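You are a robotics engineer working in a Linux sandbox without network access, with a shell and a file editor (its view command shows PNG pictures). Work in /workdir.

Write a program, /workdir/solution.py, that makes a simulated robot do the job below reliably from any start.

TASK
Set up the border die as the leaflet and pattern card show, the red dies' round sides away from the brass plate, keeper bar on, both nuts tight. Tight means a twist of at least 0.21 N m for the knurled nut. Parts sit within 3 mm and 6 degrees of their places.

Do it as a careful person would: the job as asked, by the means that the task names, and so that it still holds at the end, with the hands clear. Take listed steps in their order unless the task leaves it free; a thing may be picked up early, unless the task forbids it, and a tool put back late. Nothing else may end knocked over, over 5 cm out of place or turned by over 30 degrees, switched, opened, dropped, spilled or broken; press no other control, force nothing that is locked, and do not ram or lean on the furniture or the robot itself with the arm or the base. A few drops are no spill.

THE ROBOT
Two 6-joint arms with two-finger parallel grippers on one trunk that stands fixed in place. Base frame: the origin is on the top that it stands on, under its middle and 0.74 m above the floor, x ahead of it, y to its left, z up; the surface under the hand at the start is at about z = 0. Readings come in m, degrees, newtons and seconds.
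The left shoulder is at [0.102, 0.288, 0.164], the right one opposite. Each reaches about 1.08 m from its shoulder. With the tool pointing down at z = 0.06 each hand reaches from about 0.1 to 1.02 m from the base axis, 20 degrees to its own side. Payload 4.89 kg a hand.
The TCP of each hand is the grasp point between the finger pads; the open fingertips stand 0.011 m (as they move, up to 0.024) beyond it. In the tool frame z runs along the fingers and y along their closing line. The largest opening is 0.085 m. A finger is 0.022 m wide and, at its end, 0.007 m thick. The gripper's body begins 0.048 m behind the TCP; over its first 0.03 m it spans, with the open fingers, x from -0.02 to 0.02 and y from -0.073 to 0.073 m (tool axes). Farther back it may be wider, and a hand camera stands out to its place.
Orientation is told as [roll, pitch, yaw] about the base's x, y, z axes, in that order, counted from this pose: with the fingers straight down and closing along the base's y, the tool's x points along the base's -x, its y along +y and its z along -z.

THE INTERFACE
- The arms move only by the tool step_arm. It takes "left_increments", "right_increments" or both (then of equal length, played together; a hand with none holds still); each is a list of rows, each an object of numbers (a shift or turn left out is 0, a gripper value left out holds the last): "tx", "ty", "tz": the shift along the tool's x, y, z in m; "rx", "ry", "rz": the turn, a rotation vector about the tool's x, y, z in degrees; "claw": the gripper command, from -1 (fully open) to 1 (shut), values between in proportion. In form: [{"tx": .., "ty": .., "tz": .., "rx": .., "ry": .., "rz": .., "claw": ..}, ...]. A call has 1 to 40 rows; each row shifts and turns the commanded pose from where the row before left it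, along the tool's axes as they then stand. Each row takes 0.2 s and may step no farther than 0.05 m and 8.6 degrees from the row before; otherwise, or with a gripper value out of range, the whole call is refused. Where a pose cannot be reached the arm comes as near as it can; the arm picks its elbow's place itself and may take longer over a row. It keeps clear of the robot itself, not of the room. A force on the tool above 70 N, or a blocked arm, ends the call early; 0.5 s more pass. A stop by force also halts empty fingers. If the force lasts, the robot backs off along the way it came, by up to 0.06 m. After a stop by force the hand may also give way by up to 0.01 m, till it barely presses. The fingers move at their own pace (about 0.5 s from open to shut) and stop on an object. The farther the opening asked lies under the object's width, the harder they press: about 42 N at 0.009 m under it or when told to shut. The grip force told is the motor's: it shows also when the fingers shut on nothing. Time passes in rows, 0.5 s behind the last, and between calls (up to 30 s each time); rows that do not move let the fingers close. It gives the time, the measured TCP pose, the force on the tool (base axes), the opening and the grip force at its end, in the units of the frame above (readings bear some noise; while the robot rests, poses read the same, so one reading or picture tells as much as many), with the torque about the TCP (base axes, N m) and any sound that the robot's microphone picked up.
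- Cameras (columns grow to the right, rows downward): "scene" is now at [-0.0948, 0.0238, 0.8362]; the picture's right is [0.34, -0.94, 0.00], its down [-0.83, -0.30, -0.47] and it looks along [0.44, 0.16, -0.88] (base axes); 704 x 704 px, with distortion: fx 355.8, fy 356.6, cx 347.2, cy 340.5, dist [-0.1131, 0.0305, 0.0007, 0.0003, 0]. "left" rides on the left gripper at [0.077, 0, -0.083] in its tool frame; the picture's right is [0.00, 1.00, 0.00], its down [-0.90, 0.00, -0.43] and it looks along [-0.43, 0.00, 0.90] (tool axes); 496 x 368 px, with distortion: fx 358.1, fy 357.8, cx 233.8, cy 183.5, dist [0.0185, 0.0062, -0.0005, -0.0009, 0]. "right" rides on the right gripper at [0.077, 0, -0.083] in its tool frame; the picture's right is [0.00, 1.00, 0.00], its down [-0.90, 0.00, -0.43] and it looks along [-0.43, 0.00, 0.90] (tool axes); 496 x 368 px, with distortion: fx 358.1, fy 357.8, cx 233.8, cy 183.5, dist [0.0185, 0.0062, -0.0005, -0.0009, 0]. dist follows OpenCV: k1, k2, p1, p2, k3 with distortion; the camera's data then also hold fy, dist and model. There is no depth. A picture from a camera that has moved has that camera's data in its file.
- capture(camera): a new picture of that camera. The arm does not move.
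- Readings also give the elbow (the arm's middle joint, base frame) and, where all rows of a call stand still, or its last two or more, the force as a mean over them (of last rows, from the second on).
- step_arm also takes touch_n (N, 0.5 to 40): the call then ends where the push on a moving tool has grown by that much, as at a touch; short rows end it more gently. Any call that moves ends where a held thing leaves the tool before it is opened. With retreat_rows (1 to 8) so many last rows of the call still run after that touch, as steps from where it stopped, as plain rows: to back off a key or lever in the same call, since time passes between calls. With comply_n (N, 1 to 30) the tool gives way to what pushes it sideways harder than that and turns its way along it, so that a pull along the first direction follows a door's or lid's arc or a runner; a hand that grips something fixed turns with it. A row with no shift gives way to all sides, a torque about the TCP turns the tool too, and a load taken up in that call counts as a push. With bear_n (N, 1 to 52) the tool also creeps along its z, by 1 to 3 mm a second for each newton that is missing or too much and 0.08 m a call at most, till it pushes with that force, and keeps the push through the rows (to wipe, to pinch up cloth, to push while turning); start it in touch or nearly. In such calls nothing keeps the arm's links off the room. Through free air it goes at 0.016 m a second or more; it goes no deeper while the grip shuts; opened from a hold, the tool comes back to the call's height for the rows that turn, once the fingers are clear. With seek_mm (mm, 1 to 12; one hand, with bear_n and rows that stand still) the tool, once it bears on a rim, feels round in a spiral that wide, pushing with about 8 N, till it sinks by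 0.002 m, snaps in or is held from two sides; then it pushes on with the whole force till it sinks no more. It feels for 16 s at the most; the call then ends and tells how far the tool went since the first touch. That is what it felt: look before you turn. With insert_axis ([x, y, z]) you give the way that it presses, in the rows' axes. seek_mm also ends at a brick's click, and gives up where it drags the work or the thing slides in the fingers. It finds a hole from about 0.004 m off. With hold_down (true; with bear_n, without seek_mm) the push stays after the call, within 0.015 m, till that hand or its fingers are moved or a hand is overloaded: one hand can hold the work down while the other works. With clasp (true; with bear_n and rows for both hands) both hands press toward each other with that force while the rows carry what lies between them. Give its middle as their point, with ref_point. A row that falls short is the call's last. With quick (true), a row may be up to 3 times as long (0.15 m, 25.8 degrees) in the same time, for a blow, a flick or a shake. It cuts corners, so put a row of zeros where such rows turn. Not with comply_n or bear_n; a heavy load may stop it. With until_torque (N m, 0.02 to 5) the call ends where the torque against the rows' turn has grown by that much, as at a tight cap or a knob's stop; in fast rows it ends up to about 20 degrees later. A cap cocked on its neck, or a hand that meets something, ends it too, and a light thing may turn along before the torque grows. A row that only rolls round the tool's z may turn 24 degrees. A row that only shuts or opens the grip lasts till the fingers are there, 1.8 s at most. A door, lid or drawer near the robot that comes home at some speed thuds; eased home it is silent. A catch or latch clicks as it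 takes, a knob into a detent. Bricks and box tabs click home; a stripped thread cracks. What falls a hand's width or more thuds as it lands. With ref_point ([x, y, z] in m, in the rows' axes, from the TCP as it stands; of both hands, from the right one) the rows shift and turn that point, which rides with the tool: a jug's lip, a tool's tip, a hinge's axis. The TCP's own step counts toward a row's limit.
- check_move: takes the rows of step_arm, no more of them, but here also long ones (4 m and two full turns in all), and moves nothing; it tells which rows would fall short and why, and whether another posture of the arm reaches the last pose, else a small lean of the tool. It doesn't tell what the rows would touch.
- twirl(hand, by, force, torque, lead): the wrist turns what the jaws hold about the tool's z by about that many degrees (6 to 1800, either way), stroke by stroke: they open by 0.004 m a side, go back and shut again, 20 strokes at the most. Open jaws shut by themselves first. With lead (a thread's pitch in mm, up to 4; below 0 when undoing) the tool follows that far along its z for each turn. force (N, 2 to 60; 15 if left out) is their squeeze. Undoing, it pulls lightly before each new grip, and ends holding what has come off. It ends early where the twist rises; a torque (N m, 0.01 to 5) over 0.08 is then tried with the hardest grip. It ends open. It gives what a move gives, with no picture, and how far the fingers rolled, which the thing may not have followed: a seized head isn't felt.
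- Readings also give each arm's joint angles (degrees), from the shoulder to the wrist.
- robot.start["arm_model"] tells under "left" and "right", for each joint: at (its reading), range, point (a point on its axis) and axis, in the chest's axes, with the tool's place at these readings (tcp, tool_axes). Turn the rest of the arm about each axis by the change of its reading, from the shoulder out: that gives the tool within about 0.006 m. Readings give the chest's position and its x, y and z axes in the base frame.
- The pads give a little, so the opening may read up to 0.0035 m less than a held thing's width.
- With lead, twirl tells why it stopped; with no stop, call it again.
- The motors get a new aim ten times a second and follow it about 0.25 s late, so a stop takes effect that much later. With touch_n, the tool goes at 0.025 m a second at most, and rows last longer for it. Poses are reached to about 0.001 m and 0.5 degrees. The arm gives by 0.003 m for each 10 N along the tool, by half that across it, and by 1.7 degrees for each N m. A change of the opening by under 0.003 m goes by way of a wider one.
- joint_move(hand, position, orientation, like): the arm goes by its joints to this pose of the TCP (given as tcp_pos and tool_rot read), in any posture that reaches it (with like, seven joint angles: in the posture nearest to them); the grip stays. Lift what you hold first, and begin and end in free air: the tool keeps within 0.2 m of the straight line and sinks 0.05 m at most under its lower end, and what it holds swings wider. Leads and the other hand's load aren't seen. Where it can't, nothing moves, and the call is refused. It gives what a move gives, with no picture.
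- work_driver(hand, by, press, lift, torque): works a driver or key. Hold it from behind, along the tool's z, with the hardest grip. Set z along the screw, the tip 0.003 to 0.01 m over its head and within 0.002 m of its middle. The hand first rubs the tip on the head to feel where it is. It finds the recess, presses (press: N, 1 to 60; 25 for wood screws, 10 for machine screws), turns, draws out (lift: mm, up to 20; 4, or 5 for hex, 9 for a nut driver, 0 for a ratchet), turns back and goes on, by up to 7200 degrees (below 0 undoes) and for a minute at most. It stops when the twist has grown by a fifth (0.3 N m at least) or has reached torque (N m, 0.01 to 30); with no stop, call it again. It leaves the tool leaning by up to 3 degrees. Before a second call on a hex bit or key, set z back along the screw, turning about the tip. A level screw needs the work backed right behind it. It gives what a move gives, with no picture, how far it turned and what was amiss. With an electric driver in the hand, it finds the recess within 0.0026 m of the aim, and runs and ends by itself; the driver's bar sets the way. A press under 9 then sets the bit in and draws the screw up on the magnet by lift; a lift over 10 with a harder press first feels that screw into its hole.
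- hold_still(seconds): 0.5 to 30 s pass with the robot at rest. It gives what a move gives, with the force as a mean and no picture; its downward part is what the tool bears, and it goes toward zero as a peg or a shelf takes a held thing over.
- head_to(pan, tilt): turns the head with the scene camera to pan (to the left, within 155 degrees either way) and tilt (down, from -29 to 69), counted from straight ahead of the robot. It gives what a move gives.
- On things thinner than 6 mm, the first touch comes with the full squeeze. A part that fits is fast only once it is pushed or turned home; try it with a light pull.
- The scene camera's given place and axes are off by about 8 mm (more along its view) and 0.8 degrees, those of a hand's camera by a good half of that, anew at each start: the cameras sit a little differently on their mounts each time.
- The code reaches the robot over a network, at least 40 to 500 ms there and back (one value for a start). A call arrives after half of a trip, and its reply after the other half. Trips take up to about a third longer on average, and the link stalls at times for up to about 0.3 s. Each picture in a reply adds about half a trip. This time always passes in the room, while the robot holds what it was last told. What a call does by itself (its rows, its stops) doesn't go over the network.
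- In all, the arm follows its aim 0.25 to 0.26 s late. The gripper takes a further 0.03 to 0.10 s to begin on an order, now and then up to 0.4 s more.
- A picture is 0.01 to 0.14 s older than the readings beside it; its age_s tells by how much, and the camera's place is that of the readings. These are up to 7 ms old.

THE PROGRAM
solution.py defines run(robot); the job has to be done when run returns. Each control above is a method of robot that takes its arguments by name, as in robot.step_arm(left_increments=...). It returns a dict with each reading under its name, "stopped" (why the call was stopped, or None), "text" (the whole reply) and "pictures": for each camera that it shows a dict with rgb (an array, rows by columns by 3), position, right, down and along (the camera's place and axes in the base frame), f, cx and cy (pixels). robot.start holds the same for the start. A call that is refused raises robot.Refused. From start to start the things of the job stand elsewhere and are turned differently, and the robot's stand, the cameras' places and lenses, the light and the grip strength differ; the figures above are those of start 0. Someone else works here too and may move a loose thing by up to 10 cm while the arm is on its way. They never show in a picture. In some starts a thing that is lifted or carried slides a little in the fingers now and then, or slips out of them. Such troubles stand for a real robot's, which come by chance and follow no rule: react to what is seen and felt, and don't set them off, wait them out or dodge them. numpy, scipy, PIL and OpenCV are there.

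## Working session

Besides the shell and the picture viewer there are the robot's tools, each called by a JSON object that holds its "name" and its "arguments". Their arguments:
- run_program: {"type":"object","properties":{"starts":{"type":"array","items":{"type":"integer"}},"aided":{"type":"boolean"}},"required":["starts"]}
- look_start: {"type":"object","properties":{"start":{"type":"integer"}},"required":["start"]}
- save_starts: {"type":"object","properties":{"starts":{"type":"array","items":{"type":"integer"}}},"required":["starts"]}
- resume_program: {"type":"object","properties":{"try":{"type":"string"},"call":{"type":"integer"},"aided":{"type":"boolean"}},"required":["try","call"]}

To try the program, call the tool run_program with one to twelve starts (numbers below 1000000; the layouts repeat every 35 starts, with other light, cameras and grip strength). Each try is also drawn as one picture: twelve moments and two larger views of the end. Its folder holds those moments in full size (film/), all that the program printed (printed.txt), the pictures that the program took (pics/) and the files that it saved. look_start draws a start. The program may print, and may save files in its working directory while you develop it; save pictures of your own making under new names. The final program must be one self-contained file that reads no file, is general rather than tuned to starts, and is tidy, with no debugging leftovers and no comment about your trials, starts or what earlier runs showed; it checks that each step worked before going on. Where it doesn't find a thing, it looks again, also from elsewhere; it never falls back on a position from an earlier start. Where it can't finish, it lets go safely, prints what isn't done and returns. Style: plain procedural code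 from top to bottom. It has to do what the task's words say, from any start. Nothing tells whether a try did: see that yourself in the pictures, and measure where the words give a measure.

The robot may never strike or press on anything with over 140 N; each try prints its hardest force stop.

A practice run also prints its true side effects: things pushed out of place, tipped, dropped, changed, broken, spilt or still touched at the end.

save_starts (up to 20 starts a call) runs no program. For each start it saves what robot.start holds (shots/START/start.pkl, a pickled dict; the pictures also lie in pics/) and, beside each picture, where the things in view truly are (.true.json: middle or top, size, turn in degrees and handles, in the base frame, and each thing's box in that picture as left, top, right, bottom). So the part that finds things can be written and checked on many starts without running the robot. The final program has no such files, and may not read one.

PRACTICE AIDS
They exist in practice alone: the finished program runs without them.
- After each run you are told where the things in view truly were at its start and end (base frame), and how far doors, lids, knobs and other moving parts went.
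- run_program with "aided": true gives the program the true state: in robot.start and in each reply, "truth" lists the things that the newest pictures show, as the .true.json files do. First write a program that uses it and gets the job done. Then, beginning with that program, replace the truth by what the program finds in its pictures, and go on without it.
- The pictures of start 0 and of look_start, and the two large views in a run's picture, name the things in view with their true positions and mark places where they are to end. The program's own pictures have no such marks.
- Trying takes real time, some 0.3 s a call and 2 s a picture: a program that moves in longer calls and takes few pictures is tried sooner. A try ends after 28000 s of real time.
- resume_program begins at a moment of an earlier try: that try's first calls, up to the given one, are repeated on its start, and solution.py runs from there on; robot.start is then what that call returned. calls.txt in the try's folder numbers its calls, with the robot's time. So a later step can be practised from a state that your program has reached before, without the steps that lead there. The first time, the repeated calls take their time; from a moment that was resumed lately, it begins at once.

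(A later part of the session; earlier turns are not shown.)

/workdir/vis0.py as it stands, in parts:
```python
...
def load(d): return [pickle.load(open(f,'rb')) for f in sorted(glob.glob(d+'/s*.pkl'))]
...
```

View /workdir/v/a.png

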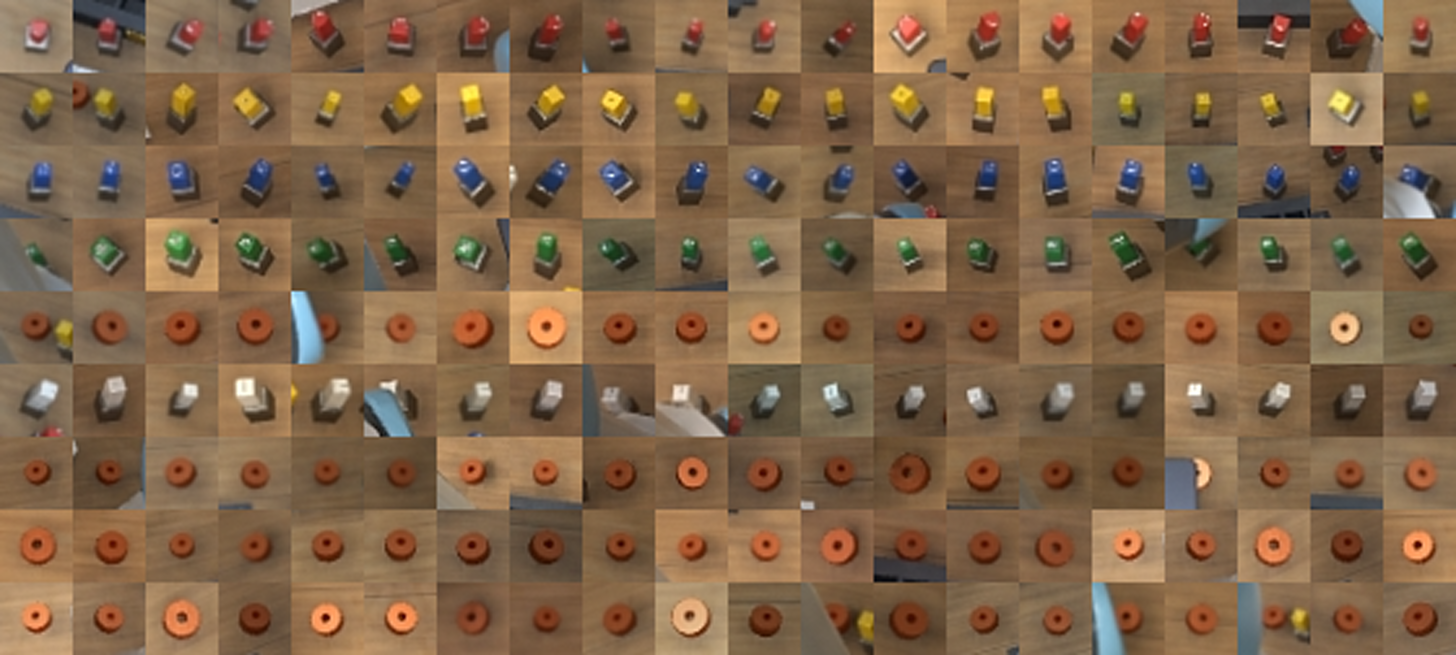

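View /workdir/v/b.png

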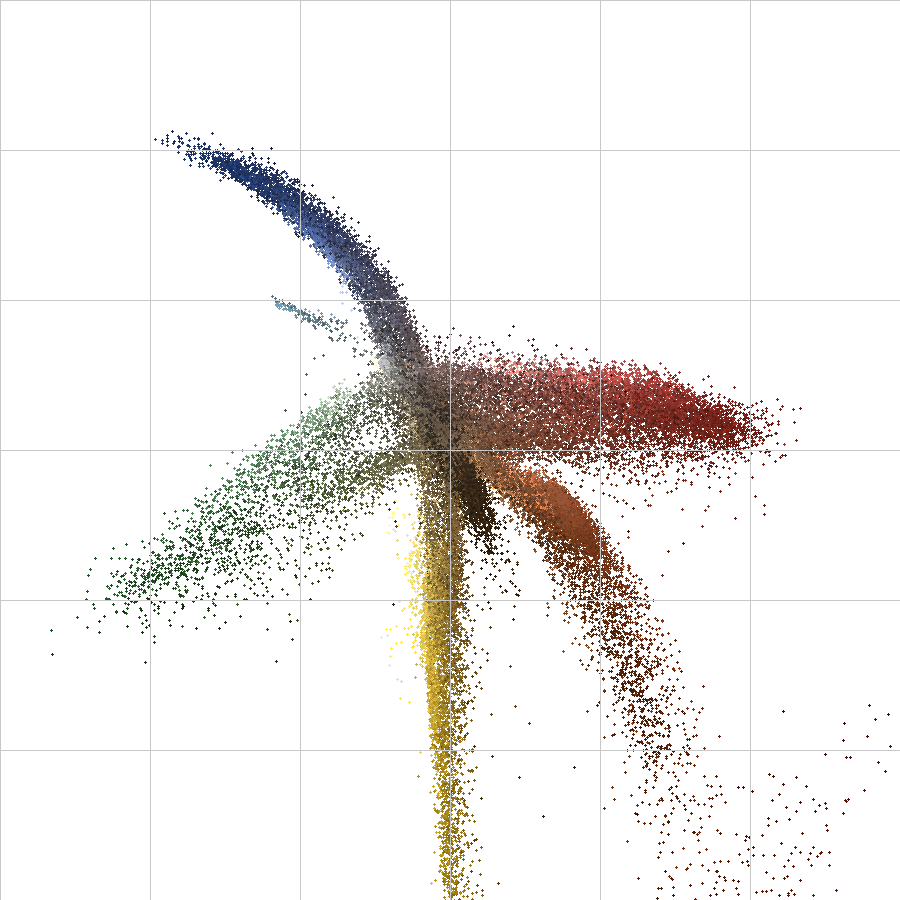

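```bash
cd /workdir && ls && cat vis0.py && cat lib1.py
```

```text
col.py
crop.py
dist.py
fix1.npy
g4.py
g5.py
geo.py
geo2.py
geo3.py
lib0.py
lib1.py
mm.py
mont.py
pics
pk.py
pr.py
runs
shots
solution.py
start0
v
vis0.py
import numpy as np, cv2, pickle, glob
from scipy.spatial.transform import Rotation as Rot
from scipy.optimize import least_squares
def cam_pose(pic,fix):
    R=np.array([pic['right'],pic['down'],pic['along']]).T
    u,_,v=np.linalg.svd(R); R=u@v
    return np.array(pic['position'])+R@fix[:3], R@cv2.Rodrigues(np.array(fix[3:6],float))[0]
def project(pic,fix,P):
    c,R=cam_pose(pic,fix); q=(np.atleast_2d(P)-c)@R
    x,y=q[:,0]/q[:,2],q[:,1]/q[:,2]; k1,k2,p1,p2,k3=pic['dist']; r=x*x+y*y; g=1+r*(k1+r*(k2+r*k3))
    return np.c_[pic['f']*(x*g+2*p1*x*y+p2*(r+2*x*x))+pic['cx'],pic['fy']*(y*g+p1*(r+2*y*y)+2*p2*x*y)+pic['cy']]
def rays(pic,fix,uv):
    K=np.array([[pic['f'],0,pic['cx']],[0,pic['fy'],pic['cy']],[0,0,1]])
    n=cv2.undistortPoints(np.array(uv,float).reshape(-1,1,2),K,np.array(pic['dist'])).reshape(-1,2)
    c,R=cam_pose(pic,fix); return c,np.c_[n,np.ones(len(n))]@R.T
def onplane(pic,fix,uv,z):
    c,d=rays(pic,fix,uv); return c+d*((z-c[2])/d[:,2])[:,None]
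def load(d): return [pickle.load(open(f,'rb')) for f in sorted(glob.glob(d+'/s*.pkl'))]
def seg(a,b,n,m=0.15):
    a,b=np.array(a,float),np.array(b,float); t=np.linspace(m,1-m,n)[:,None]
    return np.c_[a+(b-a)*t,np.tile((b-a)/np.linalg.norm(b-a),(n,1))]
def rect(cx,cy,l,w,z,nl,nw,m=0.15):
    c=[(cx+i*l/2,cy+j*w/2,z) for i,j in((-1,-1),(1,-1),(1,1),(-1,1))]
    return np.vstack([seg(c[k],c[(k+1)%4],(nl,nw)[k%2],m*(w/l if k%2==0 else 1)) for k in range(4)])
def circ(cx,cy,r,z,n):
    a=np.arange(n)*2*np.pi/n
    return np.c_[cx+r*np.cos(a),cy+r*np.sin(a),np.full(n,z),-np.sin(a),np.cos(a),np.zeros(n)]
def place(E,x,y,yaw,z=0):
    R=Rot.from_euler('z',yaw).as_matrix(); return np.c_[E[:,:3]@R.T+[x,y,z],E[:,3:]@R.T]
def search(img,pic,fix,E,w):
    uv=project(pic,fix,E[:,:3]); t=project(pic,fix,E[:,:3]+E[:,3:]*1e-3)-uv; t/=np.linalg.norm(t,axis=1)[:,None]+1e-9
    n=np.c_[-t[:,1],t[:,0]]; s=np.arange(-w-1,w+1.01,0.5)
    prof=0
    for o in(-1,0,1):
        g=(uv[:,None]+n[:,None]*s[None,:,None]+t[:,None]*o).astype(np.float32)
        prof=prof+cv2.remap(img,g[...,0],g[...,1],cv2.INTER_LINEAR)/3
    G=np.linalg.norm(prof[:,2:]-prof[:,:-2],axis=2); ss=s[1:-1]
    k=np.argmax((G*np.exp(-0.5*(ss/w)**2))[:,1:-1],axis=1)+1; i=np.arange(len(k))
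    a,b,c=G[i,k-1],G[i,k],G[i,k+1]
    d=ss[k]+0.5*np.clip(0.5*(a-c)/(a-2*b+c-1e-9),-1,1)
    H,W=img.shape[:2]
    ok=(b>=a)&(b>=c)&(b>3)&(uv[:,0]>4)&(uv[:,0]<W-5)&(uv[:,1]>4)&(uv[:,1]<H-5)
    ok&=~((uv[:,1]>238)&((uv[:,0]<112)|(uv[:,0]>366)))
    return uv+n*d[:,None],n,ok
def draw(pic,fix,E,sc=3):
    im=cv2.resize(pic['rgb'][:,:,::-1],None,fx=sc,fy=sc,interpolation=cv2.INTER_CUBIC)
    for u in project(pic,fix,E[:,:3]):
        if abs(u).max()<1e4: cv2.circle(im,tuple(int(v) for v in (u+.5)*sc),1,(0,255,0),-1)
    return im
BASE={'left':np.array([.06,.42]),'right':np.array([.06,-.42])}
def chk(robot,h,way):
    p0,A=S.cmd[h]; rs=[]
    for p,rpy in way:
        B=rot(rpy); rs+=rows(p0,A,np.array(p,float),B,step=1,ang=170); p0,A=np.array(p,float),B
    return robot.check_move(**{h+'_increments':rs})['text']
def polar(h,r,az,z): return [BASE[h][0]+r*np.cos(np.radians(az)),BASE[h][1]+r*np.sin(np.radians(az)),z]
def mv(robot,h,p,rpy,step=.045,claw=None,tail=0,**kw):
    p0,A=pose(S.r,h); p=np.array(p,float)
    S.r=robot.step_arm(**{h+'_increments':rows(p0,A,p,rot(rpy),step=step,claw=claw)+[{}]*tail},**kw)
    q,Q=pose(S.r,h); S.cmd[h]=(q,Q)
    print('mv',p.round(4),'err',np.round((q-p)*1000,1),np.degrees(Rot.from_matrix(Q@rot(rpy).T).as_rotvec()).round(2),S.r['stopped'],S.r['time'],S.r[h+'_ft_force'],S.r[h+'_moment'],S.r[h+'_grip_width'],S.r[h+'_finger_force'])
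def fine(robot,h,p,rpy,n=4,**kw):
    for i in range(n): mv(robot,h,p,rpy,**kw)
def claw(robot,h,w):
    S.r=robot.step_arm(**{h+'_increments':[{'claw':float(np.clip(1-2*w/.085,-1,1))}]}); print('claw',w,S.r[h+'_grip_width'],S.r[h+'_finger_force'],S.r['time'],S.r[h+'_ft_force'],S.r[h+'_tcp_pos'])
```

```bash
cd /workdir && cat geo.py && cat geo3.py && cat solution.py | head -150 && cat mm.py crop.py
```

```text
from vis0 import *
np.set_printoptions(precision=4,suppress=True,linewidth=200)
V=load('runs/005_start1'); pics=[v['pic'] for v in V][:13]
imgs=[cv2.GaussianBlur(p['rgb'].astype(np.float32),(0,0),0.5) for p in pics]
names='x y yaw H L W pitch pocket stud bossr bossz chamf studz studr'.split()
N=len(names)
def model(q,c,kind=None):
    x,y,yaw,H,L,W,pitch,m,sd,br,bz,ch,sz,sr=q
    cl=Rot.from_euler('z',-yaw).apply(c-[x,y,0])
    out=rect(0,0,L,W,H,60,14)
    inn=np.vstack([rect(i*pitch,0,m,m,H-ch,4,4,0.2) for i in range(-4,5)])
    nrm=np.c_[inn[:,4],-inn[:,3],0*inn[:,3]]
    d=cl-inn[:,:3]
    hid=(d*nrm).sum(1)>d[:,2]
    inn[hid,:3]+=nrm[hid]*ch+[0,0,ch]
    st=[]
    for s in(-1,1):
        v=cl[:2]-[s*sd,0]; v/=np.linalg.norm(v)
        for k in(-1,1): st.append(seg([s*sd-k*v[1]*sr,k*v[0]*sr,bz],[s*sd-k*v[1]*sr,k*v[0]*sr,sz],10))
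        cc=circ(s*sd,0,sr,sz,12); a=np.arctan2(-v[1],-v[0])+np.linspace(-1,1,7)
        st.append(np.c_[s*sd+sr*np.cos(a),sr*np.sin(a),np.full(7,sz),-np.sin(a),np.cos(a),0*a])
    E=[out,inn]+[circ(s*sd,0,br,bz,24) for s in(-1,1)]+st
    if kind: return np.concatenate([np.full(len(e),min(i,4)) for i,e in enumerate(E)])
    return place(np.vstack(E),x,y,yaw)
q=np.r_[0.3254,0.0004,1.572,0.027,0.3455,0.056,0.027,0.0208,0.1525,0.0127,0.033,0.0013,0.064,0.004,np.load('fix1.npy')]
C=[cam_pose(p,q[N:])[0] for p in pics]
for it,w in enumerate((4,3,3,2,2,2,1.5,1.5)):
    obs=[search(im,p,q[N:],model(q[:N],c),w) for im,p,c in zip(imgs,pics,C)]
    def res(v,sep=False):
        r=[((project(p,v[N:],model(v[:N],c)[:,:3])-u)*n).sum(1)[ok] for p,c,(u,n,ok) in zip(pics,C,obs)]
        if sep: return r
        return np.concatenate(r)
    q=least_squares(res,q,loss='cauchy',f_scale=max(.3,w/6),x_scale=1e-3,max_nfev=8).x
    r=res(q,True); print(w,np.median(np.abs(np.concatenate(r))).round(3),q[:N],q[N:N+3]*1e3,np.degrees(q[N+3:]))
print(dict(zip(names,(q[:N]*1e3).round(2).tolist())))
for p,c,(u,n,ok) in zip(pics,C,obs):
    def f(v): 
        E=model(q[:N],c)[:,:3]+v; return ((project(p,q[N:],E)-u)*n).sum(1)[ok]
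    v=least_squares(f,np.zeros(3),loss='cauchy',f_scale=.3,x_scale=1e-3).x; k=model(q[:N],c,1)[ok]
    print((v*1e3).round(2),[float(np.median(abs(f(v)[k==j])).round(2)) if (k==j).any() else None for j in range(5)])
np.save('fix1.npy',q[N:])
cv2.imwrite('v/a.png',np.vstack([np.hstack([draw(pics[i],q[N:],model(q[:N],C[i]),2) for i in j]) for j in((8,9),(3,7))]))
from vis0 import *
np.set_printoptions(precision=4,suppress=True,linewidth=200)
V=load('runs/005_start1'); pics=[v['pic'] for v in V]
fix=np.load('fix1.npy')
imgs=[cv2.GaussianBlur(p['rgb'].astype(np.float32),(0,0),0.5) for p in pics]
def prism(poly,z0,z1,cl,n=6,bottom=True):
    poly=np.array(poly); E=[]; m=len(poly)
    d=np.roll(poly,-1,0)-poly; nr=np.c_[d[:,1],-d[:,0]]; front=((cl[:2]-poly)*nr).sum(1)>0
    for i in range(m):
        a,b=poly[i],poly[(i+1)%m]; k=n if np.linalg.norm(d[i])>0.006 else 2
        E.append(seg([*a,z1],[*b,z1],k,.2))
        if front[i] and bottom: E.append(seg([*a,z0],[*b,z0],k,.2))
        if front[i]!=front[i-1]: E.append(seg([*a,z0],[*a,z1],n))
    return np.vstack(E)
def sq(w,l=None):
    l=l or w; return [(-l/2,-w/2),(l/2,-w/2),(l/2,w/2),(-l/2,w/2)]
def ng(r,n=24): return [(r*np.cos(a),r*np.sin(a)) for a in np.arange(n)*2*np.pi/n]
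def dee(w): return [(-w/2,w/2),(-w/2,-w/2)]+[(w/2*np.cos(a),w/2*np.sin(a)) for a in np.linspace(-np.pi/2,np.pi/2,9)]
def fit(model,q,ids,ws=(5,4,3,2,2,1.5)):
    q=np.array(q,float)
    for w in ws:
        cl=[Rot.from_euler('z',-q[2]).apply(cam_pose(pics[i],fix)[0]-[q[0],q[1],0]) for i in ids]
        # freeze topology by linearising
        Es=[place(model(q,c),*q[:3]) for c in cl]; J=[];r=[]
        for i,c,E in zip(ids,cl,Es):
            u,n,ok=search(imgs[i],pics[i],fix,E,w); p0=project(pics[i],fix,E[:,:3]); r.append(((p0-u)*n).sum(1)[ok]); cols=[]
            for k in range(len(q)):
                qq=q.copy(); qq[k]+=1e-7; cols.append((((project(pics[i],fix,place(model(qq,c),*qq[:3])[:,:3])-p0)*n).sum(1)/1e-7)[ok])
            J.append(np.array(cols).T)
        J=np.vstack(J); r=np.concatenate(r)
        q+=least_squares(lambda v:np.r_[r+J@v,v*10],np.zeros(len(q)),loss='cauchy',f_scale=.4,x_scale=1e-3).x
    print((q*1e3).round(2),np.degrees(q[2]).round(1),np.median(abs(r)).round(2))
    return q,[(i,place(model(q,c),*q[:3])) for i,c in zip(ids,cl)]
red=lambda q,c:np.vstack([prism(sq(q[3]),0,q[4],c),prism(dee(q[5]),q[4],q[6],c)])
yel=lambda q,c:np.vstack([prism(sq(q[3]),0,q[4],c),prism(sq(q[5]),q[4],q[6],c)])
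out=[]
for m,q,ids in((red,[0.396,0.064,np.radians(33),.02,.022,.014,.049],[0,1,2,3,4,11,12,16]),(yel,[0.473,-0.252,np.radians(-148),.02,.022,.014,.049],[22,23,9]),
   (lambda q,c:np.vstack([prism(ng(q[3]),0,q[4],c),circ(0,0,q[5],q[4],12)]),[0.409,0.197,0,.015,.013,.004],[14,15,16,1]),
   (lambda q,c:np.vstack([prism(sq(q[3],.336),0,q[4],c,30,False)]+[rect(i*.027,0,q[5],q[5],q[4]-.0012,4,4,.2) for i in range(-4,5)]+[circ(s*.152,0,q[6],q[4]-.0012,12) for s in(-1,1)]),[0.461,-0.05,np.radians(-84),.034,.01,.016,.0045],[0,2,3,11,13,16,6])):
    q,o=fit(m,q,ids)
    for i,E in o[-3:]:
        im=draw(pics[i],fix,E,4); u=(np.clip(project(pics[i],fix,E[:,:3]).mean(0),[60,50],[435,317])*4).astype(int); out.append(im[u[1]-200:u[1]+200,u[0]-240:u[0]+240])
cv2.imwrite('v/a.png',np.vstack([np.hstack(out[i:i+3]) for i in range(0,12,3)]))
import numpy as np, cv2, pickle, json
from scipy.spatial.transform import Rotation as Rot
R0=np.diag([-1.,1,-1])
def rot(rpy): return Rot.from_euler('xyz',rpy,degrees=True).as_matrix()@R0
def view(yaw,tilt): return Rot.from_euler('YZ',[0,0]).as_matrix()@rot([0,tilt,yaw])
def pose(r,h): return np.array(r[h+'_tcp_pos']),rot(r[h+'_tool_rot'])
def rows(p0,A,p1,B,step=0.045,ang=8.0,claw=None):
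    rv=Rot.from_matrix(A.T@B).as_rotvec()
    n=max(1,int(np.ceil(max(np.linalg.norm(p1-p0)/step,np.degrees(np.linalg.norm(rv))/ang))))
    out=[]
    for i in range(n):
        Ri=A@Rot.from_rotvec(rv*i/n).as_matrix()
        t=Ri.T@(p1-p0)/n; w=np.degrees(rv)/n
        d=dict(tx=t[0],ty=t[1],tz=t[2],rx=w[0],ry=w[1],rz=w[2])
        if claw is not None: d['claw']=claw
        out.append({k:float(v) for k,v in d.items()})
    return out
class S: r=None; cmd={}; n=0
def init(robot):
    S.r=robot.start
    for h in('left','right'): S.cmd[h]=pose(S.r,h)
def go(robot,h,p,rpy,step=0.045,claw=None,settle=2,**kw):
    p0,A=S.cmd[h]
    p=np.array(p,float)
    rs=rows(p0,A,p,rot(rpy),step=step,claw=claw)+[{}]*settle
    for i in range(0,len(rs),40):
        S.r=robot.step_arm(**{h+'_increments':rs[i:i+40]},**kw)
    S.cmd[h]=(p,rot(rpy))
    q,Q=pose(S.r,h)
    if S.r['stopped'] or np.linalg.norm(q-p)>0.01: S.cmd[h]=(q,Q); print(S.r['text'])
    print(h,np.round(p,4),rpy,'-> err',np.round((q-p)*1000,1),S.r[h+'_tool_rot'],S.r['stopped'],S.r['time'],S.r[h+'_joint angles'],S.r[h+'_ft_force'],S.r[h+'_grip_width'])
    return S.r
def snap(robot,c,name=None):
    r=robot.capture(camera=c)
    pickle.dump(dict(pic=r['pictures'][c],r={k:v for k,v in S.r.items() if k!='pictures'},cam=c),open('s%02d.pkl'%S.n,'wb')); S.n+=1
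    return r
def aim(robot,h,t,yaw,tilt,d,**kw):
    R=rot([0,tilt,yaw]); a=R@np.array([-.43,0,.903])
    go(robot,h,np.array(t)-a*d-R@np.array([.077,0,-.083]),[0,tilt,yaw],**kw); snap(robot,h)
BASE={'left':np.array([.06,.42]),'right':np.array([.06,-.42])}
def chk(robot,h,way):
    p0,A=S.cmd[h]; rs=[]
    for p,rpy in way:
        B=rot(rpy); rs+=rows(p0,A,np.array(p,float),B,step=1,ang=170); p0,A=np.array(p,float),B
    return robot.check_move(**{h+'_increments':rs})['text']
def polar(h,r,az,z): return [BASE[h][0]+r*np.cos(np.radians(az)),BASE[h][1]+r*np.sin(np.radians(az)),z]
def mv(robot,h,p,rpy,step=.045,claw=None,tail=0,**kw):
    p0,A=pose(S.r,h); p=np.array(p,float)
    S.r=robot.step_arm(**{h+'_increments':rows(p0,A,p,rot(rpy),step=step,claw=claw)+[{}]*tail},**kw)
    q,Q=pose(S.r,h); S.cmd[h]=(q,Q)
    print('mv',p.round(4),'err',np.round((q-p)*1000,1),np.degrees(Rot.from_matrix(Q@rot(rpy).T).as_rotvec()).round(2),S.r['stopped'],S.r['time'],S.r[h+'_ft_force'],S.r[h+'_moment'],S.r[h+'_grip_width'],S.r[h+'_finger_force'])
def fine(robot,h,p,rpy,n=4,**kw):
    for i in range(n): mv(robot,h,p,rpy,**kw)
def claw(robot,h,w):
    S.r=robot.step_arm(**{h+'_increments':[{'claw':float(np.clip(1-2*w/.085,-1,1))}]}); print('claw',w,S.r[h+'_grip_width'],S.r[h+'_finger_force'],S.r['time'],S.r[h+'_ft_force'],S.r[h+'_tcp_pos'])
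def still(robot,h,n=3,**kw):
    S.r=robot.step_arm(**{h+'_increments':[{}]*n},**kw); S.cmd[h]=pose(S.r,h)
    print('still',kw,S.r[h+'_tcp_pos'],S.r[h+'_tool_rot'],S.r['time'],S.r[h+'_ft_force'],S.r['stopped'],'|',S.r['text'].split('head pan')[1][22:])
def tw(robot,h,**kw):
    S.r=robot.twirl(hand=h,**kw); S.cmd[h]=pose(S.r,h)
    print('twirl',kw,S.r[h+'_tcp_pos'],S.r[h+'_tool_rot'],S.r['time'],S.r[h+'_ft_force'],S.r[h+'_moment'],S.r[h+'_grip_width'],S.r['stopped'],'|',S.r['text'].split('head pan')[1][22:],list(S.r)[-6:])
def run(robot):
    init(robot); h='right'
    go(robot,'left',[0.42,0.42,0.38],[0,0,0]); go(robot,'right',[0.35,-0.1,0.3],[0,0,60])
    d=[0.3964,0.0636]; y=33.8+90
    go(robot,h,d+[.10],[0,0,y],claw=.4)
    fine(robot,h,d+[.051],[0,0,y],step=.02,n=2)
    claw(robot,h,0)
    mv(robot,h,d+[.13],[0,0,y])
    t=np.array([0.325,0.054])
    mv(robot,h,[*t,.13],[0,0,90])
    for off in((.001,0),(0,.001),(.001,.001)):
        fine(robot,h,[*(t+off),.082],[0,0,90],n=2)
        mv(robot,h,[*(t+off),.057],[0,0,90],touch_n=15,step=.003)
        mv(robot,h,[*(t+off),.085],[0,0,90])
    for off in((.001,0),(-.001,.001),(0.002,.002)):
        fine(robot,h,[*(t+off),.080],[0,0,90],n=2)
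        still(robot,h,bear_n=10,seek_mm=4)
        mv(robot,h,[*S.r[h+'_tcp_pos'][:2],.085],[0,0,90])
    snap(robot,h)
    fine(robot,h,[*t,.080],[0,0,90],n=2); still(robot,h,bear_n=10,seek_mm=4)
    claw(robot,h,.026)
    mv(robot,h,[*t,.13],[0,0,90],claw=-.1)
    k=[0.4614,-0.0503]; y=95.7
    mv(robot,h,k+[.12],[0,0,y]); fine(robot,h,k+[.06],[0,0,y],n=2); snap(robot,h)
    fine(robot,h,k+[.025],[0,0,y],n=2,step=.015); claw(robot,h,0); snap(robot,h)
    mv(robot,h,k+[.125],[0,0,y],tail=2); snap(robot,h)
    c=[0.325,0.0]
    mv(robot,h,c+[.125],[0,0,90]); fine(robot,h,c+[.097],[0,0,90],n=2); snap(robot,h)
    mv(robot,h,c+[.053],[0,0,90],touch_n=8,step=.003); snap(robot,h)
    still(robot,h,bear_n=10,seek_mm=3); snap(robot,h)
    claw(robot,h,.046)
    mv(robot,h,c+[.14],[0,0,90]); snap(robot,h)
    n=[0.4087,0.1965]
    mv(robot,h,n+[.12],[0,0,90]); fine(robot,h,n+[.06],[0,0,90],n=2); snap(robot,h)
    fine(robot,h,n+[.026],[0,0,90],n=2,step=.015); claw(robot,h,0); snap(robot,h)
    mv(robot,h,n+[.125],[0,0,90])
    s=[0.325,0.152]
    mv(robot,h,s+[.125],[0,0,90]); fine(robot,h,s+[.098],[0,0,90],n=2); snap(robot,h)
    mv(robot,h,s+[.07],[0,0,90],touch_n=5,step=.003); snap(robot,h)
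    still(robot,h,bear_n=8,seek_mm=3); snap(robot,h)
    tw(robot,h,by=360,lead=1.25,torque=0.3); snap(robot,h)
    tw(robot,h,by=720,lead=1.25,torque=0.3); snap(robot,h)
import sys,cv2,numpy as np
# usage: mm.py out scale cols files...
out,sc,cols=sys.argv[1],float(sys.argv[2]),int(sys.argv[3])
ims=[]
for f in sys.argv[4:]:
    im=cv2.resize(cv2.imread(f),None,fx=sc,fy=sc,interpolation=cv2.INTER_CUBIC if sc>1 else cv2.INTER_AREA)
    cv2.putText(im,f.split('/')[-1],(3,14),0,.5,(0,255,255),1); ims.append(im)
H=max(i.shape[0] for i in ims);W=max(i.shape[1] for i in ims)
ims=[cv2.copyMakeBorder(i,0,H-i.shape[0],0,W-i.shape[1],0) for i in ims]
while len(ims)%cols: ims.append(np.zeros_like(ims[0]))
cv2.imwrite(out,np.vstack([np.hstack(ims[i:i+cols]) for i in range(0,len(ims),cols)]))
import sys,cv2,numpy as np
# crop.py out scale cols  file:x0,y0,w,h[:gain] ...
out,sc,cols=sys.argv[1],float(sys.argv[2]),int(sys.argv[3]); ims=[]
for a in sys.argv[4:]:
    p=a.split(':'); x,y,w,h=map(int,p[1].split(',')); im=cv2.imread(p[0])[y:y+h,x:x+w]
    if len(p)>2: im=np.clip(im*float(p[2]),0,255).astype(np.uint8)
    ims.append(cv2.resize(im,None,fx=sc,fy=sc,interpolation=cv2.INTER_CUBIC))
H=max(i.shape[0] for i in ims);W=max(i.shape[1] for i in ims)
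ims=[cv2.copyMakeBorder(i,0,H-i.shape[0],0,W-i.shape[1],0) for i in ims]
while len(ims)%cols: ims.append(np.zeros_like(ims[0]))
cv2.imwrite(out,np.vstack([np.hstack(ims[i:i+cols]) for i in range(0,len(ims),cols)]))
```

View /workdir/start0/pics/000_scene.png

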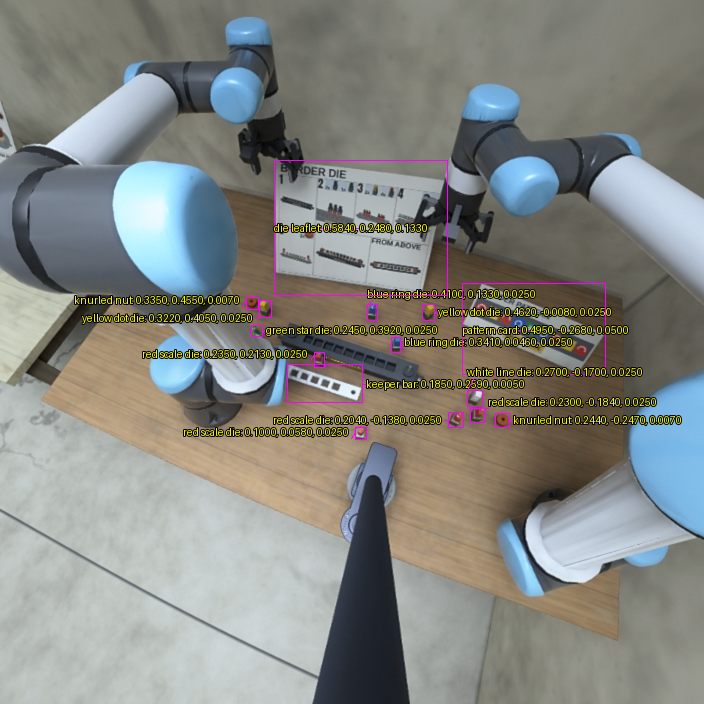

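```bash
cd /workdir && ls runs/005_start1/pics | head -60; python mm.py v/a.png 0.8 4 $(ls runs/005_start1/pics/*right.png | sed -n '2,25p' | awk 'NR%2==1'); cat pr.py; python - <<'E'
import pickle
s=pickle.load(open('shots/0/start.pkl','rb'))
print(s.keys()); print(s['arm_model'])
E
```

```text
000_left.json
000_left.png
000_right.json
000_right.png
000_scene.json
000_scene.png
008_right.json
008_right.png
011_right.json
011_right.png
013_right.json
013_right.png
015_right.json
015_right.png
018_right.json
018_right.png
020_right.json
020_right.png
023_right.json
023_right.png
025_right.json
025_right.png
028_right.json
028_right.png
030_right.json
030_right.png
032_right.json
032_right.png
035_right.json
035_right.png
037_right.json
037_right.png
040_right.json
040_right.png
042_right.json
042_right.png
044_right.json
044_right.png
047_right.json
047_right.png
049_right.json
049_right.png
051_right.json
051_right.png
054_right.json
054_right.png
056_right.json
056_right.png
058_right.json
058_right.png
062_right.json
062_right.png
064_right.json
064_right.png
import re,sys,collections
T=collections.OrderedDict()
for l in open(sys.argv[1]):
    w=l.split(); k=4 if w[0]=='far' else 3
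    m=re.search(r'\(row (\d+): (.*?); short by ([\d.]+)',l)
    T.setdefault(' '.join(w[:k-1]),[]).append(w[k-1]+':'+(f"r{m[1]} {m[2].split()[-1][:5]} {m[3]}" if m else 'ok'))
for k,v in T.items(): print(k,' | '.join(v))
dict_keys(['stopped', 'text', 'time', 'left_tcp_pos', 'left_tool_rot', 'left_ft_force', 'left_moment', 'left_grip_width', 'left_finger_force', 'left_joint angles', 'left_elbow', 'right_tcp_pos', 'right_tool_rot', 'right_ft_force', 'right_moment', 'right_grip_width', 'right_finger_force', 'right_joint angles', 'right_elbow', 'chest position', 'chest axes', 'head pan, tilt', 'pictures', 'arm_model'])
{'left': {'at': [-17.65, -4.51, 0.0, 103.48, 98.97, 90.0, -17.65], 'range': [[-170.0, 170.0], [-95.0, 112.0], [0.0, 0.0], [2.0, 164.0], [-66.0, 273.0], [-170.0, 170.0], [-175.0, 175.0]], 'point': [[0.06, 0.42, 0.0], [0.1018, 0.2885, 0.0], [0.1018, 0.2885, 0.0], [0.0303, 0.4032, 0.4237], [0.3992, 0.5206, 0.3626], [0.4377, 0.3996, 0.3626], [0.533, 0.4299, 0.2626]], 'axis': [[0.0, 0.0, -1.0], [-0.3033, 0.9529, 0.0], [0.0, 0.0, 0.0], [-0.3033, 0.9529, 0.0], [0.3033, -0.9529, 0.0], [0.9529, 0.3033, 0.0], [0.0, 0.0001, 1.0]], 'slides': [False, False, False, False, False, False, False], 'tcp': [0.533, 0.4299, 0.1206], 'tool_axes': [[-1.0, -0.0001, 0.0], [-0.0001, 1.0, -0.0001], [0.0, -0.0001, -1.0]]}, 'right': {'at': [32.99, 12.89, 0.0, 86.75, 99.65, 90.0, 32.99], 'range': [[-170.0, 170.0], [-95.0, 112.0], [0.0, 0.0], [2.0, 164.0], [-66.0, 273.0], [-170.0, 170.0], [-175.0, 175.0]], 'point': [[0.06, -0.42, 0.0], [-0.0151, -0.3043, 0.0], [-0.0151, -0.3043, 0.0], [0.1357, -0.3625, 0.4143], [0.4599, -0.1521, 0.3487], [0.3907, -0.0455, 0.3487], [0.4746, 0.0089, 0.2487]], 'axis': [[0.0, 0.0, 1.0], [-0.5445, 0.8387, 0.0], [0.0, 0.0, 0.0], [-0.5445, 0.8387, 0.0], [0.5445, -0.8387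, 0.0], [-0.8387, -0.5445, -0.0001], [0.0001, 0.0001, -1.0]], 'slides': [False, False, False, False, False, False, False], 'tcp': [0.4746, 0.0089, 0.1066], 'tool_axes': [[-1.0, 0.0, -0.0001], [0.0, 1.0, 0.0001], [0.0001, 0.0001, -1.0]]}}
```

View /workdir/v/a.png

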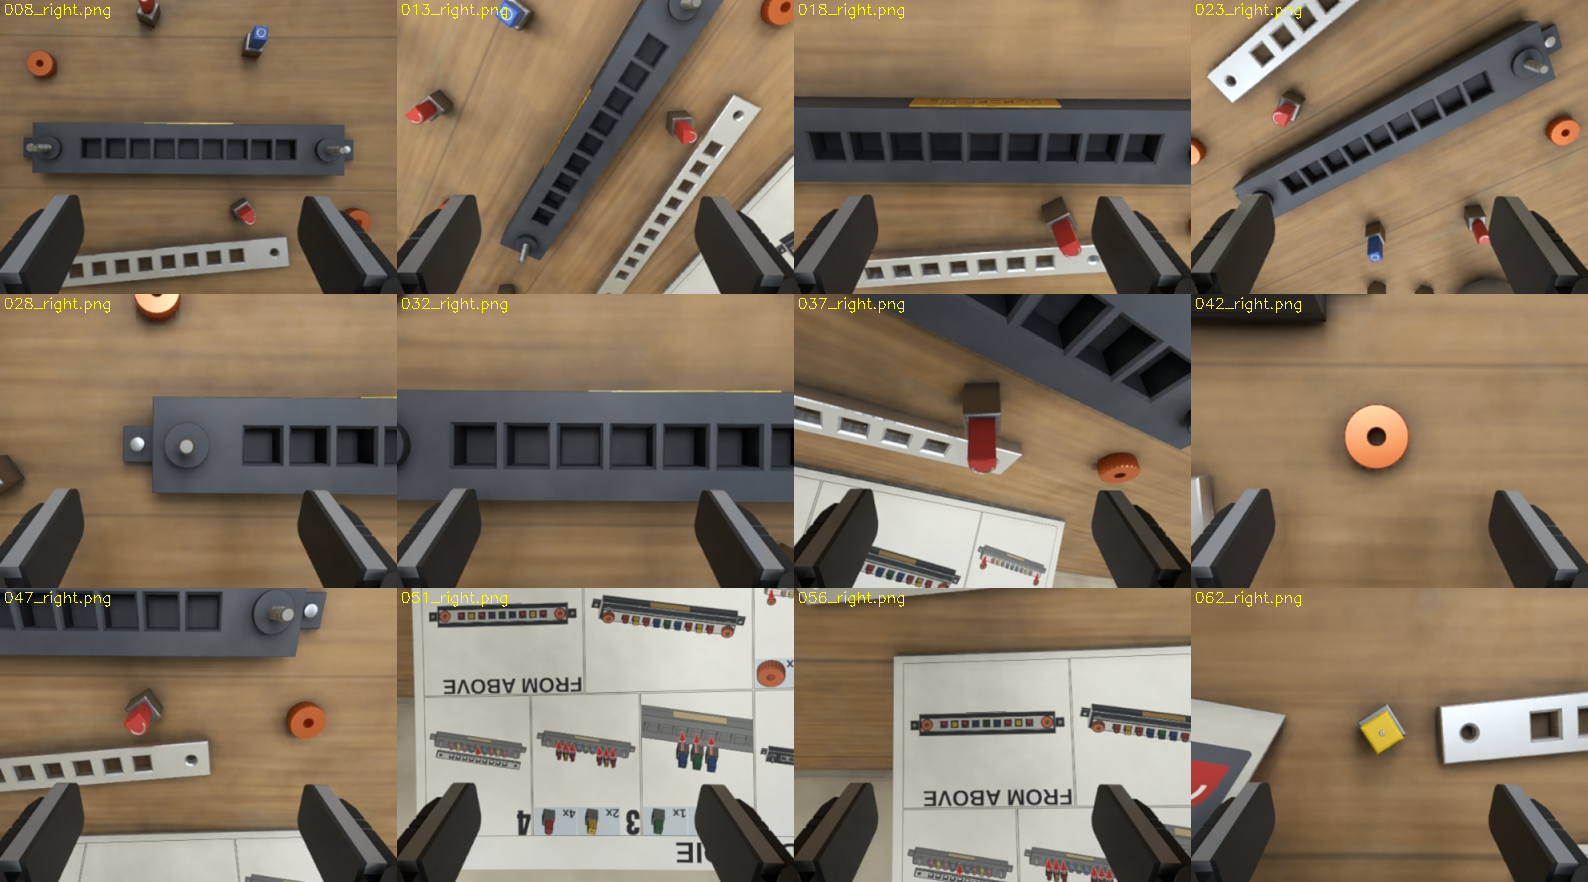

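```bash
cd /workdir && python - <<'E'
import json,glob,cv2,numpy as np
print(open('shots/0/pics/000_scene.true.json').read()[:900])
tiles=[]
for s in range(35):
    T={}
    for f in glob.glob(f'shots/{s}/pics/*.true.json'):
        d=json.load(open(f)); d=d if isinstance(d,list) else d.get('things',d)
        for t in d: T[(t['name'],tuple(np.round(t.get('centre',t.get('middle')),3)))]=t
    im=np.full((200,320,3),230,np.uint8); sc=220
    P=lambda p:(int(160-p[1]*sc),int(170-p[0]*sc))
    for b in((.06,.42),(.06,-.42)): cv2.circle(im,P(b),int(.075*sc),(120,120,120),-1); cv2.circle(im,P(b),int(.225*sc),(120,120,120),1)
    cv2.circle(im,P((-.01,0)),8,(0,0,0),-1)
    for (n,c),t in T.items():
        col={'red':(0,0,255),'blu':(255,0,0),'gre':(0,160,0),'yel':(0,200,220),'whi':(255,255,255),'knu':(0,120,255)}.get(n[:3])
        y=np.radians(t['yaw']); d=np.array([np.cos(y),np.sin(y)]); c=np.array(c[:2])
        if col: cv2.circle(im,P(c),3,col,-1)
        else:
            L={'kee':.168,'die':.21,'pat':.16}[n[:3]]
            if n[:3]!='kee': d=np.array([-d[1],d[0]]) if abs(d[0])>.7 else d
            cv2.line(im,P(c-d*L),P(c+d*L),(90,90,90) if n[:3]=='kee' else (255,0,255),5 if n[:3]=='kee' else 1)
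    cv2.putText(im,str(s),(2,14),0,.5,(0,0,0),1); cv2.rectangle(im,(0,0),(319,199),(0,0,0),1); tiles.append(im)
cv2.imwrite('v/a.png',np.vstack([np.hstack(tiles[i:i+5]) for i in range(0,35,5)]))
E
```

```text
{"time_s": 0.0, "things": [{"name": "red scale die", "centre": [0.1, 0.058, 0.025], "size": [0.02, 0.02, 0.05], "yaw": 103.0, "tilt": 0, "foot_top_z": [0.0, 0.05], "box": [355, 427, 366, 439]}, {"name": "yellow dot die", "centre": [0.462, -0.008, 0.025], "size": [0.02, 0.02, 0.05], "yaw": -42.0, "tilt": 0, "foot_top_z": [0.0, 0.05], "box": [422, 304, 434, 320]}, {"name": "red scale die", "centre": [0.235, 0.213, 0.025], "size": [0.02, 0.02, 0.05], "yaw": -81.0, "tilt": 0, "foot_top_z": [0.0, 0.05], "box": [314, 352, 324, 367]}, {"name": "blue ring die", "centre": [0.341, 0.046, 0.025], "size": [0.02, 0.02, 0.05], "yaw": 18.0, "tilt": 0, "foot_top_z": [0.0, 0.05], "box": [391, 337, 400, 352]}, {"name": "green star die", "centre": [0.245, 0.392, 0.025], "size": [0.02, 0.02, 0.05], "yaw": -126.0, "tilt": 0, "foot_top_z": [0.0, 0.05], "box": [251, 325, 262, 336]}, {"name": "blue ring die", "
```

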